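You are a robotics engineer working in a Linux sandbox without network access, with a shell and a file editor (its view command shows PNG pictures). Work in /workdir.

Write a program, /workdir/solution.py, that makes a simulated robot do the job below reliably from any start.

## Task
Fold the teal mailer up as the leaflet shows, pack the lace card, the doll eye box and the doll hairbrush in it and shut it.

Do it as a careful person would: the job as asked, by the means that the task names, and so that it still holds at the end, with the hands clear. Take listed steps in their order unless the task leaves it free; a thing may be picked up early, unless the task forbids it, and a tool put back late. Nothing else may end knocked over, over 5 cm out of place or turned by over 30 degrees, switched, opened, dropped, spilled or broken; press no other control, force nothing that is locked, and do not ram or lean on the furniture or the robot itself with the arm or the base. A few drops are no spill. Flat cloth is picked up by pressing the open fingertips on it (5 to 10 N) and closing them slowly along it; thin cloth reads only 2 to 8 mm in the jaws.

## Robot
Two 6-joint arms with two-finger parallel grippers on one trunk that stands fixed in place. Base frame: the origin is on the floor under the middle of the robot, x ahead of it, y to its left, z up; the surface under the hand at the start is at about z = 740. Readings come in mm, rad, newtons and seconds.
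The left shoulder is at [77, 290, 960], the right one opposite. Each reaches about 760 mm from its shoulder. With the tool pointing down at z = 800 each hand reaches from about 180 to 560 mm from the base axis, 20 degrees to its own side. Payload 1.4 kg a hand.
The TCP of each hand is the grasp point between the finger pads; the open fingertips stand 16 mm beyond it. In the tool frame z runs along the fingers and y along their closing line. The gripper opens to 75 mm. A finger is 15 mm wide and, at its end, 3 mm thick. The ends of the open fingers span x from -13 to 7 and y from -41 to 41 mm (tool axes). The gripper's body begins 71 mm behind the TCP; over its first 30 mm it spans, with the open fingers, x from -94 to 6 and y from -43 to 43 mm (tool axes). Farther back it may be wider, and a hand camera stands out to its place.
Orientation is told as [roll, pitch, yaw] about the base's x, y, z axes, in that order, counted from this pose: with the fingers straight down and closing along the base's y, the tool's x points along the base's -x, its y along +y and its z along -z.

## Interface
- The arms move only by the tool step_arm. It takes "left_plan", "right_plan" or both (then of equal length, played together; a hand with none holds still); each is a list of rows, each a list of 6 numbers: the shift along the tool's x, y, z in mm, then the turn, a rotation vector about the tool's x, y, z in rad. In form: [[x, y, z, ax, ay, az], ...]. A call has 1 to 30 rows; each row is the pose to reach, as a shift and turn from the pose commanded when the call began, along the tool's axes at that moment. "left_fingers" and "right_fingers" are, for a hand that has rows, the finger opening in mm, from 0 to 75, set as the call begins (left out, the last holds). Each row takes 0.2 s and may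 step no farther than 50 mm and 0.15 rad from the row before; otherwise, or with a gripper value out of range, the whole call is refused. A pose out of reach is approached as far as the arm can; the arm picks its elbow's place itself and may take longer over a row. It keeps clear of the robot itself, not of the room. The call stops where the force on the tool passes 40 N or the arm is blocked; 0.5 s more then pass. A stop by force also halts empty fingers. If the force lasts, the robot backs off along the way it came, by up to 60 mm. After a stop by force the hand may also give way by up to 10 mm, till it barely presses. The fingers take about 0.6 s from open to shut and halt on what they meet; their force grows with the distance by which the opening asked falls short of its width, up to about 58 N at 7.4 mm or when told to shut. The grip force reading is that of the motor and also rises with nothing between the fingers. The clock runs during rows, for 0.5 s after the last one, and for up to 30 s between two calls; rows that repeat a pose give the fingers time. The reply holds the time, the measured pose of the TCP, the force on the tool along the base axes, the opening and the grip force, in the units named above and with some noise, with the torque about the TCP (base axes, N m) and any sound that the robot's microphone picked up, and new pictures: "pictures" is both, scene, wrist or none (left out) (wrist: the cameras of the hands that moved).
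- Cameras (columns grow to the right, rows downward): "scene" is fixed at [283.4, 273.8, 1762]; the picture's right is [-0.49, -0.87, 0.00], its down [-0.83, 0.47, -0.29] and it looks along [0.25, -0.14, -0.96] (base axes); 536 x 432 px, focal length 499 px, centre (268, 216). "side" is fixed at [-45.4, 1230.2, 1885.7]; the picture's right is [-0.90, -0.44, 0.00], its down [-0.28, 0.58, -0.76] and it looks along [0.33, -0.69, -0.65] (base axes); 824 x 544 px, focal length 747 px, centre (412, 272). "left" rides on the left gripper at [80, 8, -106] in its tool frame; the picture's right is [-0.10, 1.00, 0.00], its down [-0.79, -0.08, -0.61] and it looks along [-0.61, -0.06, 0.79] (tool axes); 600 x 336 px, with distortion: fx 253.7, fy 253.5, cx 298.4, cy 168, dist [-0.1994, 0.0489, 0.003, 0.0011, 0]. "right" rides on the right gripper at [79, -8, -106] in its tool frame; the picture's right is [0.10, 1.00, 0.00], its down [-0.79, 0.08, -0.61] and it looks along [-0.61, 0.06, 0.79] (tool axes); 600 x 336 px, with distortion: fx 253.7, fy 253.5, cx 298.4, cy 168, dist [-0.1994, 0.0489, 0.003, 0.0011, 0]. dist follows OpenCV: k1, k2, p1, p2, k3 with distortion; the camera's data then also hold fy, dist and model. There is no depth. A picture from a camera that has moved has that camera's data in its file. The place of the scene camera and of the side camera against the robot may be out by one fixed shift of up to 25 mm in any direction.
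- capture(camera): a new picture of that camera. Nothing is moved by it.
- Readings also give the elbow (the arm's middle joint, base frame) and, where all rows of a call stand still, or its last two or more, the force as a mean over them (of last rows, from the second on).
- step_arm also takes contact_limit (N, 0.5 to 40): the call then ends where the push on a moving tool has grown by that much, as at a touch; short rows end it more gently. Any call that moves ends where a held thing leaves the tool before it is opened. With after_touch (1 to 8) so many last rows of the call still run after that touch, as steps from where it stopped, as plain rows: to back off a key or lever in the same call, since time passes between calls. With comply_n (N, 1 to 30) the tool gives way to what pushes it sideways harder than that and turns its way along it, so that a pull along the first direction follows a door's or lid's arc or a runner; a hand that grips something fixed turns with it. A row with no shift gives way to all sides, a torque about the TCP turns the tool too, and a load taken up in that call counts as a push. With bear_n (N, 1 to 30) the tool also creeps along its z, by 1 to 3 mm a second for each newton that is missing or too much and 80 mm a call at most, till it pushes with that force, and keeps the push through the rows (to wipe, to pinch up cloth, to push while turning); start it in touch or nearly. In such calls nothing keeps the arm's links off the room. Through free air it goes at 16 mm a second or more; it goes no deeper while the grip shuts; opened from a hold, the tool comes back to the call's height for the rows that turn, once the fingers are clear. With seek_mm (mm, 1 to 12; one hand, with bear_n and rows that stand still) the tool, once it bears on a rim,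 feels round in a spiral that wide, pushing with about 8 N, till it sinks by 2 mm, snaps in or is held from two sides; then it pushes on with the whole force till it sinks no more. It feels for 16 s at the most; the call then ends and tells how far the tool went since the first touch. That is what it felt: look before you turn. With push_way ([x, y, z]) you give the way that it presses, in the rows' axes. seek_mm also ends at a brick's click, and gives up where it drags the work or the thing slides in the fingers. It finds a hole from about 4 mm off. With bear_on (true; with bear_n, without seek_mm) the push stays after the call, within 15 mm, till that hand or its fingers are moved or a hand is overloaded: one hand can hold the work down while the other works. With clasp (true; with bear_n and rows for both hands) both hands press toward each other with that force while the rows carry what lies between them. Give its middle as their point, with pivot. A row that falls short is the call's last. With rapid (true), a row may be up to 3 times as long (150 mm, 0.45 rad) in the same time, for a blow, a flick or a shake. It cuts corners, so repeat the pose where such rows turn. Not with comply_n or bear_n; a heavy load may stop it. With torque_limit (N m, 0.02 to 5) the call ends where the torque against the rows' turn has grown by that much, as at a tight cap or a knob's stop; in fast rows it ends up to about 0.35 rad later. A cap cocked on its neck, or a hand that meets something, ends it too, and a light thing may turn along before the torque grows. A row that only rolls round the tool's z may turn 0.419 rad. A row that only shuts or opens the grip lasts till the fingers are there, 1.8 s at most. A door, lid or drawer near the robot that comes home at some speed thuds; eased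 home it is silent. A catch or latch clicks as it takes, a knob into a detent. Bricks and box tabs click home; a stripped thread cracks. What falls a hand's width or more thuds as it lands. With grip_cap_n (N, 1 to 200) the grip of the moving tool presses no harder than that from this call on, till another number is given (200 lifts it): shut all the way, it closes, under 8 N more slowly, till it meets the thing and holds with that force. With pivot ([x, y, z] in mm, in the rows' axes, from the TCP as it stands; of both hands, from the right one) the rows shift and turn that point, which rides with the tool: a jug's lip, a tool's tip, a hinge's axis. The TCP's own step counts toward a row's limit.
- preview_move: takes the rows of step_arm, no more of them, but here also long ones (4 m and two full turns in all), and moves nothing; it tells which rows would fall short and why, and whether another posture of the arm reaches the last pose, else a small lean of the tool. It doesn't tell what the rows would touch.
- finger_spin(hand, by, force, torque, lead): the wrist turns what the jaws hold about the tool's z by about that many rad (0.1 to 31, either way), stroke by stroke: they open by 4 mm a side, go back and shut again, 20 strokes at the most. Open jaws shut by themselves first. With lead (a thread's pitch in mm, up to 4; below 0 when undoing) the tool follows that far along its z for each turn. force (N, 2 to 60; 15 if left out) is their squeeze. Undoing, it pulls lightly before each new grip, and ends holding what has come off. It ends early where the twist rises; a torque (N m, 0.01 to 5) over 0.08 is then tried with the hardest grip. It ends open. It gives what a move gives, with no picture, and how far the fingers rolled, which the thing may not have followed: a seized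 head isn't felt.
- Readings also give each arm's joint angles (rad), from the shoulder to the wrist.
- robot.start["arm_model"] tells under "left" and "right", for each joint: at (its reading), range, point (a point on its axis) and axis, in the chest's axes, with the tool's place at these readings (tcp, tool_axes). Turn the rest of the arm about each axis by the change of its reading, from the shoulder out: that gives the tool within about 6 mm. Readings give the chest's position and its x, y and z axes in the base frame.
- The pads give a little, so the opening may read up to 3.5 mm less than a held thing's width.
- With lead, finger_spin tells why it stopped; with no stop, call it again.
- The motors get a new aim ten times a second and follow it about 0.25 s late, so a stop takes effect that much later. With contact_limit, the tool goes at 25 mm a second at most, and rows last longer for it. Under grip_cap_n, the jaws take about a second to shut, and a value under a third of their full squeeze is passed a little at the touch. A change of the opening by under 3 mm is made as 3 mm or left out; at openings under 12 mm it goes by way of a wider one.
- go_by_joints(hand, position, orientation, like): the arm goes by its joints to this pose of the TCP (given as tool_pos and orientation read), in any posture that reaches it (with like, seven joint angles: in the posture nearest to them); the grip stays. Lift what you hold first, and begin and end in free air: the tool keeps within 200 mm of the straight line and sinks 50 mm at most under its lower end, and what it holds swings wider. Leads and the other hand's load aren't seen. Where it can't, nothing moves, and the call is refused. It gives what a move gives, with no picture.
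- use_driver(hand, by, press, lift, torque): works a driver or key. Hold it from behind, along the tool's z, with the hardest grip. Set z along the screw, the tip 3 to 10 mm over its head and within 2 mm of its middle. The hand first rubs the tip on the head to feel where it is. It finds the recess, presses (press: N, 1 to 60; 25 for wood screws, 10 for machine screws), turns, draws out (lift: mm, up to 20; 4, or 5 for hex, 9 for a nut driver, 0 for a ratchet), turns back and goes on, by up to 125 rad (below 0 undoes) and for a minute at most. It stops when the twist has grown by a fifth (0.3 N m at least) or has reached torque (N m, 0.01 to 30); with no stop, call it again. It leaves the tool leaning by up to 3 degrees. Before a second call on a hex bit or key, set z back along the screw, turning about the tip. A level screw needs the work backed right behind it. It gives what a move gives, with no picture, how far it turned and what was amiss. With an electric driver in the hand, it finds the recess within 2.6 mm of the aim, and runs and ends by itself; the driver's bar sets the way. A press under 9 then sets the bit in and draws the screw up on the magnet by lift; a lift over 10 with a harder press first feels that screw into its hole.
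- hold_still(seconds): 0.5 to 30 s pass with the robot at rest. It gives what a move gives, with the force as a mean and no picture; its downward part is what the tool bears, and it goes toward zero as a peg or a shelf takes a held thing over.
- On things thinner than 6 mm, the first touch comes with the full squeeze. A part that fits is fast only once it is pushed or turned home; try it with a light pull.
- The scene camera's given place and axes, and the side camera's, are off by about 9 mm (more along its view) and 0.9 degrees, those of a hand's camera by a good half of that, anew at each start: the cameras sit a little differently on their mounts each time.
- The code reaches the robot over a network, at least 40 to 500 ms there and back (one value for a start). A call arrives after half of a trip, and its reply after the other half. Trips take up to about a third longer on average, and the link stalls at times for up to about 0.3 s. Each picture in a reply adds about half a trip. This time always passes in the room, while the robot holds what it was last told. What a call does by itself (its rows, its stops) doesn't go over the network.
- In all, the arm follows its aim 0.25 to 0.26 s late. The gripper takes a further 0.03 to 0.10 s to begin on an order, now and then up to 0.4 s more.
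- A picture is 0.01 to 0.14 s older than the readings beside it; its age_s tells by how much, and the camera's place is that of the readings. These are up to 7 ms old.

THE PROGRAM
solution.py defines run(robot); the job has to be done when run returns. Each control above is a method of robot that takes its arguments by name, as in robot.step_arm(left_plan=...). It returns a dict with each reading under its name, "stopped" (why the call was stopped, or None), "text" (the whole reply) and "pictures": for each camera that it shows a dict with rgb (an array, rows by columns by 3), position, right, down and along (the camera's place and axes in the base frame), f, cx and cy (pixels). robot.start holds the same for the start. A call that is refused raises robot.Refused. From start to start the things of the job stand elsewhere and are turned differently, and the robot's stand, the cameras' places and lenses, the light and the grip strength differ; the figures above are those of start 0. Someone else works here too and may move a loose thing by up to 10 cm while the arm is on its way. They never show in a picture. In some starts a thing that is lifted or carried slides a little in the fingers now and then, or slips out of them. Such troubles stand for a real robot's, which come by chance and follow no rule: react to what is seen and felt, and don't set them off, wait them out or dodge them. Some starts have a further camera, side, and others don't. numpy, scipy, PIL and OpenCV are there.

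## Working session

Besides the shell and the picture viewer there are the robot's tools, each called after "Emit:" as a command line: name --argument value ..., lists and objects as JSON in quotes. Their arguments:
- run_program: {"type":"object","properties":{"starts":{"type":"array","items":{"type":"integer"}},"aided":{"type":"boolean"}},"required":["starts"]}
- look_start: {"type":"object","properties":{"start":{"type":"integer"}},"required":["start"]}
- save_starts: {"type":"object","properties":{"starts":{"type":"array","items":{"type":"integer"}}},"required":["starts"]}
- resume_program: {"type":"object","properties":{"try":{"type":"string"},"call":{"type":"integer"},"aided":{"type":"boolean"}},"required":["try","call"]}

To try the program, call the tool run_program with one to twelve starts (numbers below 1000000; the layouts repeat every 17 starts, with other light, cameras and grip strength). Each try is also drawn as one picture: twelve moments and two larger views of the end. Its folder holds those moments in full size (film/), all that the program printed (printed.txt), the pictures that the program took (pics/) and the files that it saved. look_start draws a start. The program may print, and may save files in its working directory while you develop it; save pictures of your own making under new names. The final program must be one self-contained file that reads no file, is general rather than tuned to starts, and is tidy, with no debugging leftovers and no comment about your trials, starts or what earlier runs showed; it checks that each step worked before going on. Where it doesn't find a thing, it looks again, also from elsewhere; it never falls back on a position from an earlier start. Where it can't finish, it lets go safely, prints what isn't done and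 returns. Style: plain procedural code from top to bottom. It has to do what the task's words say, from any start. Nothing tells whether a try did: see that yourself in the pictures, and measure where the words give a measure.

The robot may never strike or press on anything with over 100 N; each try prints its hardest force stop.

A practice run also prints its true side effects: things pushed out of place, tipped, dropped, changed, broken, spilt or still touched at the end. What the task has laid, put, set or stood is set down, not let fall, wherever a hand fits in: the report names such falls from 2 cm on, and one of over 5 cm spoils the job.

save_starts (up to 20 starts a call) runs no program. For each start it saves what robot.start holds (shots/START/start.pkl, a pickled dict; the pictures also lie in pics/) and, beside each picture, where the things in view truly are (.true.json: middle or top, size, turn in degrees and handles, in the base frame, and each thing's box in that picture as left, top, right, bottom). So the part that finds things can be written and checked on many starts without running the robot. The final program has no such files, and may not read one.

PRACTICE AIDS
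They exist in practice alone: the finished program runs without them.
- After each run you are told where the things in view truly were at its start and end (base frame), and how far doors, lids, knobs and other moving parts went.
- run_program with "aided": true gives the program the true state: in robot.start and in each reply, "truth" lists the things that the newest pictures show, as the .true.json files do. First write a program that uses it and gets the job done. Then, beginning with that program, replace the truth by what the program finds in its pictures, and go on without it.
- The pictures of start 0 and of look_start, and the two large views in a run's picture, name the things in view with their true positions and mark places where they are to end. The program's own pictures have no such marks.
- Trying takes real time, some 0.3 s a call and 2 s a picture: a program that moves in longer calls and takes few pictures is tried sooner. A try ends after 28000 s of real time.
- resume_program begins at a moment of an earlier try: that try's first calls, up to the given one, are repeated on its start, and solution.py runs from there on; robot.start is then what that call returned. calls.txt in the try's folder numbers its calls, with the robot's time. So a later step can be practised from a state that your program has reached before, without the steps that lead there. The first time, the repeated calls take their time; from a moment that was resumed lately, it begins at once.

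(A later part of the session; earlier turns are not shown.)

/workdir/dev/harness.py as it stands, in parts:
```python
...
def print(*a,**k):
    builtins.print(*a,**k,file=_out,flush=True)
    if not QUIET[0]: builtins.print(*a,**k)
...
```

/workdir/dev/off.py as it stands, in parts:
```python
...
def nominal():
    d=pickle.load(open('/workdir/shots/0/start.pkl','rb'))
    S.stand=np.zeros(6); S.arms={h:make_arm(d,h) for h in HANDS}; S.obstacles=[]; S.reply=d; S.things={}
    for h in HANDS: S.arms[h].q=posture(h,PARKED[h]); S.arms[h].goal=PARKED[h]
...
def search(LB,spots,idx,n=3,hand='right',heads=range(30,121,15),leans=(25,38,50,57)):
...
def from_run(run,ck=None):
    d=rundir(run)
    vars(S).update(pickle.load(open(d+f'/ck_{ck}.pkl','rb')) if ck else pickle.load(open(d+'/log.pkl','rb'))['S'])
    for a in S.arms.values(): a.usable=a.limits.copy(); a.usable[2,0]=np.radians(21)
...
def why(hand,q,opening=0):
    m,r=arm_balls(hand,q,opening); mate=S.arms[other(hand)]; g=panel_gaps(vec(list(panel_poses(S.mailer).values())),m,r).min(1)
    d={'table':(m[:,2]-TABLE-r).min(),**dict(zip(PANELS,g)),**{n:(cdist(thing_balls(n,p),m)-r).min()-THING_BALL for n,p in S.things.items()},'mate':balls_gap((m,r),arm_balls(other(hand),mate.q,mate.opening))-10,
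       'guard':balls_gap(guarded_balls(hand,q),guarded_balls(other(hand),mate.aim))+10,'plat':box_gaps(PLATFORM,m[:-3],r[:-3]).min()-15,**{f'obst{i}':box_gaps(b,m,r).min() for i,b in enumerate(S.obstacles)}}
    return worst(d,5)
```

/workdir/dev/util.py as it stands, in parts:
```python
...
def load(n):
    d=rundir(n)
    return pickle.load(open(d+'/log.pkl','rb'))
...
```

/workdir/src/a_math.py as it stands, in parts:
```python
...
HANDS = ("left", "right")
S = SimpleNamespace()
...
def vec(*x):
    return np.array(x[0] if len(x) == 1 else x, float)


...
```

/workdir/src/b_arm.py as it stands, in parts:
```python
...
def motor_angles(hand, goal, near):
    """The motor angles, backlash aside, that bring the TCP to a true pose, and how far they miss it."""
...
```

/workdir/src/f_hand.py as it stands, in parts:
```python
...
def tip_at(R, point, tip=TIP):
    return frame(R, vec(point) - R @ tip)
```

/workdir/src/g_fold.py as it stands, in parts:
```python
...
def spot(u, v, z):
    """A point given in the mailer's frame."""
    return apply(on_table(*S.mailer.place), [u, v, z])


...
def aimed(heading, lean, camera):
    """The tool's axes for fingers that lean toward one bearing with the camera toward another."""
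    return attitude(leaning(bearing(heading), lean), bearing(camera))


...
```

```bash
cd /workdir && cat > tmp/u3.py <<'E'
exec(open('/workdir/dev/off.py').read())
import os,re,collections
nominal(); U={h:S.arms[h].usable for h in HANDS}
R=collections.defaultdict(list)
for d in sorted(glob.glob('/workdir/runs/08[46]_start*')+glob.glob('/workdir/runs/09[0-9]_start*')):
    if not os.path.exists(d+'/out.txt'): continue
    lines=open(d+'/out.txt').read().split('\n'); L=pickle.load(open(d+'/log.pkl','rb'))['log']; prev=None
    for l in lines:
        m=re.search(r'ck (\d+)',l)
        if not m: continue
        ck=int(m.group(1)); k=re.match(r'(\w+) t\d+ .* s[\d,]+ (\w*)',l)
        if k and prev:
            key=k.group(1)+':'+k.group(2)
            if k.group(2)=='front' and 'front=1' not in l: key+='2'
            if k.group(2)=='Lwing' and ck>600: key+='2'
            for h in HANDS:
                Q=vec([e['q'][h] for e in L if prev<e['n']<=ck]); M=np.degrees(np.c_[Q-U[h][:,0],U[h][:,1]-Q]).min(0)
                R[key,h].append((M.min(),int(M.argmin()),os.path.basename(d)[1:3]+'.'+d.split('start')[1]))
        prev=ck
for k,v in R.items():
    v.sort()
    if v[0][0]<16: print(k,len(v),' '.join('%d(j%d%s %s)'%(a,j%6,'-+'[j//6],r) for a,j,r in v[:4]))
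E
python3 tmp/u3.py
```

```text
('clear_way:', 'left') 70 0(j5- 84.6) 0(j5- 84.6) 1(j3+ 86.3) 1(j3+ 84.3)
('clear_way:', 'right') 70 0(j5- 91.10) 0(j3+ 86.8) 1(j3+ 86.8) 1(j5- 91.14)
('slide_bla:', 'left') 34 3(j5- 86.2) 4(j5- 84.3) 4(j5- 86.3) 5(j5- 84.1)
('slide_bla:', 'right') 34 0(j3+ 86.8) 1(j3+ 86.8) 1(j3+ 91.11) 2(j3+ 84.8)
('fold:Rinner', 'left') 20 5(j3+ 84.3) 5(j3+ 86.3) 6(j3+ 86.0) 6(j3+ 91.11)
('fold:Rinner', 'right') 20 4(j3+ 86.0) 6(j3+ 86.8) 6(j3+ 84.8) 6(j3+ 84.3)
('fold:front', 'left') 16 5(j3+ 84.3) 6(j3+ 86.3) 6(j3+ 86.0) 6(j3+ 86.2)
('fold:front', 'right') 16 4(j3+ 86.0) 5(j3+ 84.8) 5(j3+ 86.8) 7(j3+ 84.3)
('fold:Linner', 'left') 16 5(j3+ 84.3) 5(j3+ 86.3) 6(j3+ 86.0) 6(j3+ 86.2)
('fold:Linner', 'right') 16 4(j3+ 86.0) 5(j3+ 84.8) 5(j3+ 86.8) 6(j3+ 84.3)
('fold:Lwing', 'left') 19 5(j3+ 86.3) 6(j3+ 84.3) 6(j3+ 91.11) 6(j3+ 86.1)
('fold:Lwing', 'right') 19 4(j3+ 86.0) 5(j3+ 86.8) 5(j3+ 84.8) 6(j3+ 84.3)
('fold:back', 'left') 29 1(j3+ 84.3) 1(j3+ 86.3) 2(j3+ 86.0) 2(j3+ 91.14)
('fold:back', 'right') 29 2(j3+ 86.0) 5(j3+ 86.0) 5(j3+ 86.3) 5(j3+ 84.3)
('clear_way:LBear', 'left') 5 5(j3+ 84.3) 7(j3+ 91.14) 7(j3+ 91.14) 7(j3+ 84.6)
('clear_way:LBear', 'right') 5 5(j3+ 84.8) 8(j3+ 84.3) 11(j3+ 91.14) 13(j3+ 91.14)
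('slide_bla:LBear', 'left') 17 5(j3+ 84.3) 5(j3+ 84.3) 5(j3+ 86.3) 6(j3+ 86.1)
('slide_bla:LBear', 'right') 17 4(j3+ 86.0) 5(j3+ 84.8) 5(j3+ 84.8) 5(j3+ 84.3)
('fold:front2', 'left') 34 5(j3+ 86.3) 5(j3+ 84.3) 5(j3+ 86.3) 5(j3+ 84.3)
('fold:front2', 'right') 34 2(j3+ 86.0) 3(j3+ 86.0) 3(j3+ 86.0) 3(j3+ 86.8)
('fold:LBear', 'left') 27 5(j3+ 86.3) 5(j3+ 86.3) 5(j3+ 84.3) 5(j3+ 84.3)
('fold:LBear', 'right') 27 3(j3+ 86.0) 4(j3+ 84.8) 4(j3+ 86.8) 5(j3+ 86.3)
('fold:LFear', 'left') 24 5(j3+ 86.3) 5(j3+ 84.3) 5(j2+ 86.8) 6(j2+ 86.8)
('fold:LFear', 'right') 24 2(j3+ 86.0) 4(j3+ 86.8) 4(j3+ 86.8) 4(j3+ 86.8)
('slide_box:LBear', 'left') 2 5(j3+ 84.3) 7(j3+ 84.6)
('slide_box:LBear', 'right') 2 6(j3+ 84.3) 8(j3+ 84.6)
('fold:RFear', 'left') 5 5(j3+ 84.3) 6(j3+ 91.14) 7(j3+ 86.0) 8(j3+ 91.12)
('fold:RFear', 'right') 5 4(j3+ 86.0) 4(j3+ 84.8) 6(j3+ 84.3) 7(j3+ 91.12)
('slide_box:LFear', 'left') 2 5(j3+ 84.3) 9(j3+ 84.8)
('slide_box:LFear', 'right') 2 4(j3+ 84.8) 6(j3+ 84.3)
('fold:Ltop', 'left') 13 5(j3+ 86.3) 5(j3+ 84.3) 5(j3+ 84.3) 5(j3+ 84.3)
('fold:Ltop', 'right') 13 4(j4- 84.3) 4(j3+ 86.8) 4(j3+ 86.3) 4(j3+ 84.8)
('fold:RBear', 'left') 5 6(j3+ 86.0) 6(j3+ 91.14) 7(j3+ 84.4) 9(j3+ 84.8)
('fold:RBear', 'right') 5 2(j3+ 86.0) 4(j3+ 84.8) 4(j3+ 86.8) 5(j3+ 84.4)
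('slide_box:Rtop', 'left') 2 7(j3+ 84.4) 9(j3+ 91.9)
('slide_box:Rtop', 'right') 2 8(j3+ 84.4) 11(j3+ 91.9)
('pack:Rtop', 'left') 20 2(j3+ 86.0) 3(j3+ 84.4) 3(j3+ 84.4) 3(j3+ 84.6)
('pack:Rtop', 'right') 20 6(j2- 91.9) 6(j3+ 86.0) 7(j2- 84.6) 8(j3+ 84.4)
('pack:RBear', 'left') 6 2(j3+ 86.0) 2(j3+ 86.0) 3(j3+ 84.4) 4(j3+ 91.12)
('pack:RBear', 'right') 6 2(j2- 86.0) 5(j2- 86.0) 5(j3+ 86.0) 6(j3+ 86.0)
('fold:Lwing2', 'left') 8 6(j3+ 86.3) 7(j3+ 86.0) 7(j3+ 91.14) 8(j3+ 84.4)
('fold:Lwing2', 'right') 8 4(j3+ 86.0) 5(j3+ 86.8) 7(j3+ 86.3) 7(j3+ 84.4)
('fold:Rwing', 'left') 3 8(j3+ 84.4) 9(j3+ 91.12) 10(j3+ 91.9)
('fold:Rwing', 'right') 3 7(j3+ 84.4) 9(j3+ 91.12) 9(j3+ 91.9)
('fold:tuck', 'left') 9 6(j3+ 86.3) 7(j3+ 86.0) 8(j3+ 91.14) 8(j3+ 84.4)
('fold:tuck', 'right') 9 4(j3+ 86.0) 5(j3+ 86.8) 6(j3+ 86.3) 7(j3+ 84.4)
('shut_lid:lid', 'left') 9 5(j3+ 86.3) 7(j3+ 86.0) 7(j3+ 91.14) 8(j3+ 84.4)
('shut_lid:lid', 'right') 9 4(j3+ 86.0) 5(j3+ 86.8) 6(j4- 91.14) 6(j3+ 86.3)
('fold:lid', 'left') 9 6(j3+ 86.3) 7(j3+ 86.0) 7(j3+ 91.14) 8(j3+ 84.4)
('fold:lid', 'right') 9 5(j3+ 86.0) 5(j3+ 86.8) 6(j3+ 86.3) 7(j3+ 84.4)
('fold:Router', 'left') 2 7(j3+ 84.6) 9(j3+ 91.9)
('fold:Router', 'right') 2 8(j3+ 91.9) 8(j3+ 84.6)
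('slide_box:', 'left') 1 7(j3+ 84.6)
('slide_box:', 'right') 1 10(j3+ 84.6)
('slide_box:Ltop', 'left') 6 5(j3+ 86.3) 6(j3+ 91.14) 8(j3+ 86.5) 8(j3+ 84.7)
('slide_box:Ltop', 'right') 6 4(j3+ 84.8) 6(j3+ 86.8) 8(j3+ 86.3) 9(j3+ 86.5)
('pack:LBear', 'left') 4 1(j3+ 86.3) 2(j3+ 91.14) 4(j3+ 84.7) 8(j3+ 86.5)
('pack:LBear', 'right') 4 8(j3+ 86.3) 9(j3+ 86.5) 10(j3+ 91.14) 12(j3+ 84.7)
('pack:Ltop', 'left') 15 1(j3+ 86.3) 1(j3+ 86.3) 2(j3+ 91.14) 2(j3+ 91.14)
('pack:Ltop', 'right') 15 6(j3+ 86.8) 6(j3+ 86.8) 6(j3+ 86.8) 7(j3+ 86.8)
('fold_side:LFear', 'left') 10 5(j3+ 86.3) 6(j3+ 86.0) 6(j3+ 86.2) 7(j3+ 86.1)
('fold_side:LFear', 'right') 10 3(j3+ 86.0) 4(j3+ 86.8) 5(j3+ 86.3) 7(j3+ 91.14)
('fold_side:RFear', 'left') 3 6(j3+ 86.0) 8(j3+ 91.9) 9(j3+ 91.9)
('fold_side:RFear', 'right') 3 2(j3+ 86.0) 8(j3+ 91.9) 8(j3+ 91.9)
('slide_box:RBear', 'left') 2 6(j3+ 86.0) 8(j3+ 91.12)
('slide_box:RBear', 'right') 2 6(j3+ 86.0) 10(j3+ 91.12)
('slide_bla:Ltop', 'left') 2 6(j3+ 86.1) 6(j3+ 90.1)
('slide_bla:Ltop', 'right') 2 7(j3+ 90.1) 7(j3+ 86.1)
('slide_bla:LFear', 'left') 8 6(j3+ 86.1) 6(j3+ 86.1) 6(j3+ 86.1) 6(j3+ 86.1)
('slide_bla:LFear', 'right') 8 -2(j2- 86.1) 0(j2- 86.1) 1(j2- 86.1) 6(j3+ 86.1)
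('fold_side:LBear', 'left') 4 5(j3+ 86.3) 6(j3+ 91.14) 8(j3+ 91.12) 10(j3+ 86.8)
('fold_side:LBear', 'right') 4 4(j3+ 86.3) 4(j3+ 86.8) 7(j3+ 91.14) 7(j3+ 91.12)
('pack:LFear', 'left') 2 3(j3+ 86.5) 7(j3+ 91.14)
('pack:LFear', 'right') 2 9(j3+ 86.5) 10(j3+ 91.14)
('slide_bla:back', 'left') 1 9(j3+ 86.8)
('slide_bla:back', 'right') 1 6(j3+ 86.8)
('fold:Louter', 'left') 1 9(j3+ 91.9)
('fold:Louter', 'right') 1 8(j3+ 91.9)
```

```bash
cd /workdir && sed -i 's/^                R\[key,h\].append.*/                R[key,h].append((M[2],2,os.path.basename(d)[1:3]+"."+d.split("start")[1]))/; s/if v\[0\]\[0\]<16/if v[0][0]<26 and k[0].startswith(("fold","shut"))/' tmp/u3.py && python3 tmp/u3.py; cat > tmp/u4.py <<'E'
exec(open('/workdir/dev/off.py').read())
from_run('91.11',220); S.mailer.angles['left wing']=20
for hd in (-75,-65,-55,-45):
  for lean in (60,):
    R = aimed(hd, lean, 180)
    for p in [(178,162,30),(178,158,6),(179,140,5),(180,125,5)]:
        pose=tip_at(R,spot(*p)); q,miss=motor_angles('left',pose,S.arms['left'].q); print(hd,p,np.degrees(q).round(),round(miss),why('left',q))
E
python3 tmp/u4.py
```

```text
('fold:back', 'left') 29 10(j2- 86.0) 11(j2- 86.8) 12(j2- 86.1) 13(j2- 84.4)
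('fold:LFear', 'left') 24 25(j2- 86.5) 72(j2- 86.2) 72(j2- 91.9) 74(j2- 86.3)
('fold:Lwing2', 'left') 8 24(j2- 91.12) 25(j2- 84.7) 25(j2- 91.14) 25(j2- 84.4)
('fold:tuck', 'right') 9 12(j2- 91.12) 13(j2- 91.14) 13(j2- 86.5) 14(j2- 86.3)
-75 (178, 162, 30) [-15.  92.  13.  76.  26. -11.] 27 left wing 18; table 27; left inner 33; left back ear 57; back 71;
-75 (178, 158, 6) [-14.  95.  13.  73.  26. -10.] 27 table 3; left inner 9; left wing 17; left back ear 49; back 61;
-75 (179, 140, 5) [-12.  86.  33.  60.  26.  -6.] 0 table 2; left wing 7; left inner 11; left back ear 41; back 43;
-75 (180, 125, 5) [-11.  83.  39.  53.  26.  -3.] 0 left wing 0; table 2; left inner 16; back 35; lid 36;
-65 (178, 162, 30) [-15.  68.  63.  34.  27.   2.] 0 left wing 19; left inner 26; table 26; left back ear 57; back 70;
-65 (178, 158, 6) [-15.  71.  63.  31.  27.   3.] 0 table 2; left inner 3; left wing 17; left back ear 48; left top 51;
-65 (179, 140, 5) [-13.  70.  67.  25.  28.   7.] 0 table 1; left wing 7; left inner 9; left top 38; left back ear 41;
-65 (180, 125, 5) [-11.  69.  69.  21.  28.  10.] 0 left wing -1; table 1; left inner 15; left top 31; back 34;
-55 (178, 162, 30) [-15.  59.  83.   9.  31.  14.] 0 left wing 19; left inner 24; table 25; left top 55; left back ear 56;
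-55 (178, 158, 6) [-14.  62.  83.   5.  31.  14.] 0 table 1; left inner 3; left wing 17; left top 33; left outer 37;
-55 (179, 140, 5) [-12.  62.  85.   1.  32.  17.] 0 table 0; left wing 6; left inner 9; left top 22; left outer 25;
-55 (180, 125, 5) [-11.  61.  87.  -3.  33.  20.] 0 left wing -2; table 0; left inner 15; left top 19; left outer 20;
-45 (178, 162, 30) [-14.  53.  97. -11.  37.  21.] 0 left wing 18; left inner 22; table 25; left top 38; left outer 41;
-45 (178, 158, 6) [-13.  57.  97. -15.  38.  21.] 0 table 1; left inner 2; left top 15; left wing 17; left outer 18;
-45 (179, 140, 5) [-11.  57.  98. -18.  39.  24.] 0 table 0; left wing 6; left inner 8; left top 10; left outer 10;
-45 (180, 125, 5) [ -9.  57. 100. -20.  40.  26.] 0 left wing -1; table 0; left outer 10; left top 11; left inner 13;
```

```bash
cd /workdir && cat src/i_sides.py src/k_lid.py
```

```text
# ---------------------------------------------------------------- the ears and the side walls

def rolled(side, outer, bend):
    """The pose of an inner wall with the outer wall at one angle and the two creases above it bent by another in all."""
    top = np.interp(bend, (20, 40, 125, 180), (0, 8, 11, 90))
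    angles = {f"{side} outer": outer, f"{side} top": top, f"{side} inner": bend - top}
    return panel_poses(refolded(angles))[f"{side} inner"], angles


def side_bend(side):
    return S.mailer.angles[f"{side} top"] + S.mailer.angles[f"{side} inner"]


def side_pose(side, outer, bend, lean, opening, reach, u=-12, pitch=27):
    """The pose of a hand whose inner fingertip bears on an inner wall, reach mm from its end."""
    s, M = SIDES[side], rolled(side, outer, bend)[0]
    R = turn(way(0, -np.radians(pitch * np.interp(outer, (20, 90), (0.1, 1))))) @ aimed(-90 * s, lean, 180)
    if outer + bend < 66:
        point = apply(M, (u, 248.2 * s, 0)) + reach * leaning(bearing(-90 * s), 24) + way(0, 2.5 * s, -2)
    else:
        point = apply(M, (u, (248.2 - reach) * s, np.interp(bend, (90, 150), (-3.5, 0))))
    return tip_at(R, point + R[:, 1] * np.sign(R[:, 1] @ way(0, s, -1)) * opening / 2)


def raising_steps(side):
    """(outer, bend, lean, opening, reach) on the way from behind an inner wall to astride the upright side.

    The fingers open while the hand still moves inward: a finger that drew back would pull the side down again.
    """
    start, rest = S.mailer.angles[f"{side} outer"], side_bend(side)
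    reach = np.clip((73 * np.sin(np.radians(start)) + 70 * np.sin(np.radians(start + rest)) - 7) / np.cos(np.radians(24)), 10, 20)
    steps, opening = [(start, rest, 34, 0, reach)], 0
    for outer, bend, lean in ((3, 0, 34), (8, 0, 34), (14, 0, 34), (21, 0, 34), (30, 40, 34), (38, 43, 34), (46, 45, 34), (54, 46, 34),
                              (62, 47, 34), (70, 48, 33), (77, 49, 30), (84, 50, 26), (90, 53, 22), (90, 62, 14), (90, 71, 7), (90, 80, 7)):
        if outer > start + 2:
            opening, reach = min(opening + 10.5 * (outer > 35), 75), min(reach + 2, 20)
            steps.append((outer, max(bend, rest + np.interp(outer - start, (0, 3, 8, 21), (0, 4, 8, 15))), lean, opening, reach))
    return steps + [(90, 89, 6, 75, 17), (90, 99, 5, 70, 14), (90, 110, 4, 63, 12)]


def ear_pull(hand, opening, height, v=96, u=0):
    return resting(slanted(0, -12 * SIDES[hand], 90 * SIDES[hand]), spot(u, v * SIDES[hand], height), opening)


def hold_floor(hand):
    """Slides the mailer to where both hands reach it and presses its floor down, out of the other hand's way."""
    if S.mailer.angles["left outer"] > 80:
        slide_box(WALLS_PLACE)
    else:
        slide_blank(WALLS_PLACE, 11)
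    if hand == "left":
        press_down(hand, aimed(-40, 17, 171), spot(-19, 27, CARD))
    else:
        press_down(hand, aimed(45, 20, 194), spot(-8, -29, CARD))


# How the hand slants (see slanted) while it sweeps an ear: with the ear open, half way and far in.
EAR_SLANTS = {"left front ear": vec([(24, -39, 92), (27, -44, 135), (-2, -29, 99)]),
              "left back ear": vec([(1, -51, 156), (27, -39, 226), (30, -41, 258)]),
              "right front ear": vec([(26, 32, -89), (26, 46, -140), (-12, 37, -96)]),
              "right back ear": vec([(5, 53, -157), (23, 39, -226), (29, 43, -249)])}


def fold_ear(name):
    side, wall, _ = name.split()
    s = SIDES[side]
    point = (73.5 if wall == "back" else -73.5, s * 136.5, -4)

    def attitude_at(angle):
        return slanted(*[np.interp(angle, (10, 85, 165), column) for column in EAR_SLANTS[name].T])

    def pose_at(angle):
        x, y, z = apply(panel_at(name, angle), point)
        return tip_at(attitude_at(angle), (x, y, max(z, TABLE + 13)))

    hold_floor(other(side))
    start = S.mailer.angles[name] * (S.mailer.angles[name] > 12)
    travel(side, raised(pose_at(start - 38), way(0, 22 * s, 24)), 0)
    follow(side, [pose_at(start - 38), pose_at(start - 22)], step=8)
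    angles = [angle for angle in (-8, 4, 16, 30, 48, 68, 90, 110, 128, 144, 156, 165) if angle > start - 15]
    pushes = np.outer(np.interp(angles, (0, 100, 165), (0.6, 1, 2.4)), UP)
    guide(side, [pose_at(angle) for angle in angles], [panel_at(name, angle)[:3, :3] for angle in angles], pushes, (1, 1, 2.5))
    follow(side, [pose_at(a) for a in (150, 130, 110, 90, 70)], step=12)
    S.mailer.angles[name] = 88
    lift_off(other(side))


def lead_side(side, steps, push, most):
    for outer, bend, lean, opening, reach in steps:
        guide(side, [side_pose(side, outer, bend, lean, opening, reach)], rolled(side, outer, bend)[0][:3, :3], push, most, fingers=opening, slack=15)
        S.mailer.angles.update(rolled(side, outer, bend)[1])


def raise_side(side):
    steps = raising_steps(side)
    first = side_pose(side, *steps[0])
    start = raised(first, way(0, (6.5 + 0.4 * steps[0][4]) * SIDES[side]))
    travel(side, raised(start, 28 * UP), 0)
    follow(side, [start, first], step=6)
    lead_side(side, steps[1:], (0, 0, 1.7), (1, 3, 3))


def raise_side_again(side):
    """Takes a side that has sprung back between the fingers and stands it up."""
    outer = S.mailer.angles[f"{side} outer"]
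    first = side_pose(side, outer, 108, 92 - outer, 68, 24)
    travel(side, raised(first, -np.interp(side_bend(side), (45, 110), (68, 40)) * first[:3, 2] + 10 * UP), 68)
    follow(side, [first], step=6)
    steps = [(angle, 108, 92 - angle, 48, 24) for angle in np.linspace(outer, 91, 7)]
    lead_side(side, steps + [(91, 108, 2, 52, 20), (90, 109, 3, 58, 15)], (0, 0, 0.3), (1, 3, 1))


def pull_walls_up(hand):
    """Presses on the top edges of both ears of the hand's own side and draws them together, which stands their walls up."""
    middle = 0.6 * (S.mailer.angles["front"] - S.mailer.angles["back"])
    aside = np.zeros(3)
    travel(hand, ear_pull(hand, 75, 100, u=middle), 75)
    for _ in range(3):
        follow(hand, [raised(ear_pull(hand, 75, 80, u=middle), aside)], step=8)
        settle(hand)
        follow(hand, [raised(ear_pull(hand, 75, 73, u=middle), aside)] * 2, step=3, push=[0 * UP, -3 * UP])
        miss = (spot(middle, 96 * SIDES[hand], 0) - fingertip(hand)) * (1, 1, 0)
        if np.linalg.norm(miss) < 4.5:
            break
        aside += 0.6 * miss
    for t in np.r_[-0.2, -0.1, np.linspace(0, 1, 11), 1]:
        opening = min(75 - 40 * t, 75)
        pose = ear_pull(hand, opening, 73 - 10 * max(t, 0), u=middle * min(1 - t, 1))
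        guide(hand, [pose], np.eye(3), -np.interp(t, (-0.3, 0, 1), (3, 10, 16)) * UP, (3, 3, 0), fingers=opening, slack=14)
    S.mailer.angles.update(front=86, back=86)


def release_ears(hand):
    """Swings the ears under the fingertips back in before it leaves them."""
    for v in (95, 91, 87, 84, 84):
        if (fingertip(hand) - spot(0, 0, 0)) @ way(0, SIDES[hand]) > 86:
            guide(hand, [ear_pull(hand, 35, 62, v)], np.eye(3), way(0, -1.5 * SIDES[hand], -8), (3, 3, 0), slack=60)
    lift_off(hand, 40)


PALM = vec(8, 0, -68)


def astride(side, v, z):
    return tip_at(slanted(33, 0, 180), spot(14, v * SIDES[side], z))


def latch_side(side):
    """Presses a side's top down with the palm while the fingers close gently on its two walls, till the tabs click."""
    def press(force, **options):
        follow(side, [astride(side, 94.5, max(fingertip(side)[2] - TABLE, 11))], push=-force * UP, jolts=2, **{"rest": 3, **options})

    arm, S.clicks = S.arms[side], 0
    for step in ((90, 122, 3, 55, 13, -4, 29), (90, 130, 2, 51, 12, 4, 31), (90, 140, 1, 45, 12, 12, 33)):
        guide(side, [side_pose(side, *step)], rolled(side, *step[:2])[0][:3, :3], (0, 0, 1.5), (2, 3, 4), fingers=step[3])
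    guide(side, [astride(side, 79, 30), astride(side, 81, 25)], np.eye(3), -UP, (2, 2, 3))
    follow(side, [astride(side, 94, 20)], step=3, fingers=15, rest=6, push=-2 * UP)
    if S.reply[side + "_grip_width"] > 21:
        raise Trouble(f"the {side} inner wall is jammed")
    arm.contact = PALM
    for light in (9, 15, 5, 12):
        press(light, fingers=15)
        for squeeze in (3, 7, 13):
            if S.reply[side + "_grip_width"] > 10.3:
                press(light, fingers=0, grip_cap_n=squeeze, rest=8)
        if S.reply[side + "_grip_width"] < 6:
            raise Trouble(f"the {side} walls are not between the fingers")
        for force in (16, 19, 22, 24):
            if S.clicks < 2:
                press(force, grip_cap_n=3)
        press(24, fingers=13.5, grip_cap_n=200)
        press(26)
        if S.clicks >= 2:
            break
    press(14)
    S.mailer.angles.update(side_angles(side, *((90, 180) if S.clicks else (51, 115))))


def leave_top(side):
    follow(side, [astride(side, 94.5, 14)])
    S.arms[side].contact = TIP
    follow(side, [astride(side, 94.5, 16)], fingers=26)
    follow(side, [astride(side, 94.5, 16), raised(astride(side, 94.5, 92), way(-36, 0))], step=12)


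def fold_side(side):
    """Stands a side up against its two ears and latches its inner wall over them."""
    ears = [f"{hand} {wall} ear" for hand in {side, "right"} for wall in ("front", "back") if S.mailer.angles[f"{hand} outer"] < 25]
    look(ears)
    for name in sorted(ears):
        fold([name], 78, fold_ear, name)
    hold_floor(other(side))
    if side_bend(side) < 44 or S.mailer.angles[f"{side} outer"] < 25:
        raise_side(side)
    else:
        raise_side_again(side)
    if side == "left":
        lift_off("right")
        pull_walls_up("right")
        latch_side(side)
        release_ears("right")
        leave_top(side)
    else:
        latch_side(side)
        leave_top(side)
        lift_off("left", 90)


# ---------------------------------------------------------------- the lid

LID_PLACE = vec(395, 85, np.radians(-6))


def wall_grip(hand, clear=False):
    """The pose of a hand astride its own side wall, or clear above it; once the wing is folded it keeps to the front."""
    pitch, u, low, high = (44, -26, 58, 165) if S.mailer.angles[f"{hand} wing"] > 45 else (32, -4, 42, 102)
    return tip_at(slanted(pitch, 0, 180), spot(u, 94.5 * SIDES[hand], high if clear else low))


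def hold_side(hand, goal):
    """Takes hold of the hand's own side wall, slides the mailer to a place by it and presses it down."""
    travel(hand, wall_grip(hand, clear=True), 40)
    make_sure(hand)
    follow(hand, [wall_grip(hand)], step=10)
    settle(hand)
    follow(hand, [wall_grip(hand)], fingers=0, rest=6, grip_cap_n=40)
    if not 5 < S.reply[hand + "_grip_width"] < 13:
        raise Trouble(f"the {hand} fingers did not close on the side wall")
    poses = []
    for S.mailer.place in np.linspace(S.mailer.place, goal, 6)[1:]:
        poses.append(wall_grip(hand))
    follow(hand, poses, step=8)
    settle(hand)
    follow(hand, [wall_grip(hand)], push=-5 * UP)


def leave_side(hand):
    follow(hand, [wall_grip(hand)])
    follow(hand, [wall_grip(hand)], fingers=40, rest=2, grip_cap_n=200)
    follow(hand, [wall_grip(hand, clear=True)], step=10)


def slide_box(goal):
    if np.hypot(*(S.mailer.place - goal)[:2]) > 12 or abs(S.mailer.place[2] - goal[2]) > 0.08:
        hand = "right" if S.mailer.place[1] < 130 and S.mailer.angles["right outer"] > 80 else "left"
        hold_side(hand, goal)
        leave_side(hand)
        look()


def hold_for_lid(hand):
    """Holds the mailer by a side wall where both hands reach its lid, and checks that with the free hand's camera."""
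    hold_side(hand, LID_PLACE)
    look(hands=[other(hand)])


def tuck_grip(angle, opening=CARD, back=0.0):
    """The pose of the right hand with its outer pad on the tuck, or so far back from there; it turns along up to 75 degrees."""
    pointing = vec(-0.707, 0.707, 0)
    R = panel_at("tuck", min(angle, 75))[:3, :3] @ attitude(pointing, vec(-1, 0, 0))
    inward = panel_at("tuck", min(angle, 75))[:3, 2]
    return tip_at(R, apply(panel_at("tuck", angle), (294, -42, 0)) + inward * opening / 2 - back * R[:, 2], vec(3.5, 0, 16))


def bend_tuck():
    """Takes the tuck by its right corner and turns it forward; then one pad alone pushes it farther."""
    hold_for_lid("left")
    start = S.mailer.angles["tuck"]
    travel("right", tuck_grip(start, back=70), 36)
    follow("right", [tuck_grip(start)], step=10)
    settle("right")
    follow("right", [tuck_grip(start)], fingers=0, rest=5)
    for angle in np.linspace(start, 75, 10)[1:]:
        guide("right", [tuck_grip(angle)], np.eye(3), way(1.2, 0), (2, 1, 1))
    for angle in np.linspace(75, 120, 8)[1:]:
        opening = 0.8 * (angle - 68)
        guide("right", [tuck_grip(angle, opening)], np.eye(3), way(1.2, 0, -3.8), (1.5, 1, 2), fingers=opening)
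    follow("right", [tuck_grip(angle, opening) for angle in (105, 92, 80)] + [raised(tuck_grip(72, opening), 8 * UP)], step=8)
    follow("right", [raised(tuck_grip(72, opening, 70), 10 * UP)], step=12)
    S.mailer.angles["tuck"] = 62
    stand_by("right")
    leave_side("left")


def wing_pose(side, angle):
    """The pose and opening of a hand with its front fingertip on a wing's back and the other behind the lid."""
    s = SIDES[side]
    point = apply(panel_at(f"{side} wing", angle), (192, 135 * s, -1.7))
    pointing = leaning(bearing(-s * np.interp(angle, (45, 130), (76, 90))), 55 if side == "left" else 82)
    R = attitude(pointing, np.cross(way(-1, 0), pointing))
    backward = R[:, 1] * np.sign(R[:, 1] @ way(1, 0))
    opening = np.clip((spot(62, 0, 0) - point) @ way(1, 0) + np.interp(angle, (0, 60, 90, 130, 165), (110, 50, 25, 8, 0)), 0, 75)
    return tip_at(R, point + backward * (opening / 2 + 1.7)), opening


def fold_wing(side):
    hold_for_lid(other(side))
    name, start = f"{side} wing", S.mailer.angles[f"{side} wing"]
    travel(side, raised(wing_pose(side, start - 25)[0], way(5, 40 * SIDES[side], 10)), 75)
    follow(side, [wing_pose(side, start - 20)[0], wing_pose(side, start - 6)[0]], step=8)
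    for angle in np.r_[np.arange(start, 121, 10), 128, 136, 143, 150, 156, 161, 165]:
        pose, opening = wing_pose(side, angle)
        push = np.interp(angle, (0, 100, 140), (1.3, 2, 0))
        guide(side, [pose], panel_at(name, angle)[:3, :3], (0, 0, push), (1, 1, 2), fingers=opening)
    for angle in (150, 130, 110, 90, 70):
        pose, opening = wing_pose(side, angle)
        follow(side, [pose], step=10, fingers=opening, rest=0)
    follow(side, [raised(pose, way(0, 45 * SIDES[side], 10))], step=12)
    S.mailer.angles[name] = 88
    stand_by(side)
    leave_side(other(side))


def corner_pose(lid, tuck, gap=0.0, lever=36):
    """The right hand's pose and opening with one fingertip on the lid's back and the other on the tuck, or so far off it."""
    poses, back = panel_poses(refolded({"lid": lid, "tuck": tuck})), vec(219, -40, 0)
    across = apply(inverse(poses["lid"]) @ poses["tuck"], (253 + lever, -40, 0)) - back
    tilt, opening = turn([0, np.arctan2(across[0], across[2]), 0]), min(np.linalg.norm(across) + gap, 75)
    R = tilt @ attitude(vec(-np.interp(lid, (0, 60), (0.27, 0.53)), 1, 0), vec(0, -1, 0))
    return poses["lid"] @ tip_at(R, back + tilt @ vec(5.5, 0, opening / 2)), opening


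def lead_corner(lid, tuck, down, forward, gap=0.0, lever=36):
    """One step of the right hand, pushing down along the lid and forward on it with so many N."""
    pose, opening = corner_pose(lid, tuck, gap, lever)
    guide("right", [pose], panel_at("lid", lid)[:3, :3], (-down, 0, forward), (1.5, 1.5, 3), fingers=opening)


def tuck_in():
    """Pinches the tuck against the lid and swings both down till the tuck is behind the front wall.

    The finger behind the lid leans on it first, and the hand turns about that, so that the lid cannot give way to the other finger.
    Meanwhile the left hand bears on a side wall's top.
    """
    if S.mailer.angles["lid"] < 8:
        slide_box(LID_PLACE)
    lid, tuck = S.mailer.angles["lid"], S.mailer.angles["tuck"]
    press_down("left", aimed(-90, 30, 180), spot(-15, 93.5, WALL + 4))
    first, opening = corner_pose(lid - 9, tuck, 14)
    travel("right", raised(first, way(0, -25, 30)), opening)
    follow("right", [first, corner_pose(lid - 2, tuck, 14)[0]], step=8)
    leaning_lid, pinched_lid = min(lid + 9, 51), min(lid + 22, 51)
    lead_corner((lid + leaning_lid) / 2, tuck, 0, 0.8, 14)
    lead_corner(leaning_lid, tuck, 0, 1.6, 7)
    for lid, tuck, down in np.linspace((leaning_lid, tuck, 1), (pinched_lid, 114, 3), 9):
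        lead_corner(lid, tuck, down, 1.8)
    for lid in np.linspace(pinched_lid, 67, 7)[1:]:
        lead_corner(lid, 114, 3, 2.2)
    for lid, tuck, lever, down in ((70, 106, 32, 2), (73, 90, 27, 0.5), (77, 68, 22, 0), (81, 38, 18, 0)):
        lead_corner(lid, tuck, down, 3, lever=lever)
    last = corner_pose(62, 38, lever=18)[0]
    follow("right", [last, raised(last, way(0, -25, 30))], step=8)
    S.mailer.angles.update(lid=74, tuck=100)
    lift_off("left")


def press_lid():
    def pose_at(lid, height=0):
        return resting(slanted(8, -24, 90), apply(panel_at("lid", lid), (236, 10, 0)) + height * UP)

    start = S.mailer.angles["lid"]
    travel("left", pose_at(start, 30), 0)
    make_sure("left")
    follow("left", [pose_at(start, 6)], step=8)
    guide("left", [pose_at(lid) for lid in np.linspace(start, 90, 5)], np.eye(3), -2 * UP, (1, 1, 3))
    bear("left", -7 * UP)
    S.mailer.angles.update(lid=90, tuck=88)
    lift_off("left", 50)


def shut_lid():
    """Tucks the lid in unless it is so already, and presses it home once the pictures show that."""
    def tucked():
        return S.mailer.angles["lid"] > 60 and S.mailer.angles["tuck"] > 85

    if not tucked():
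        tuck_in()
        look(["lid"])
    if tucked():
        press_lid()
```

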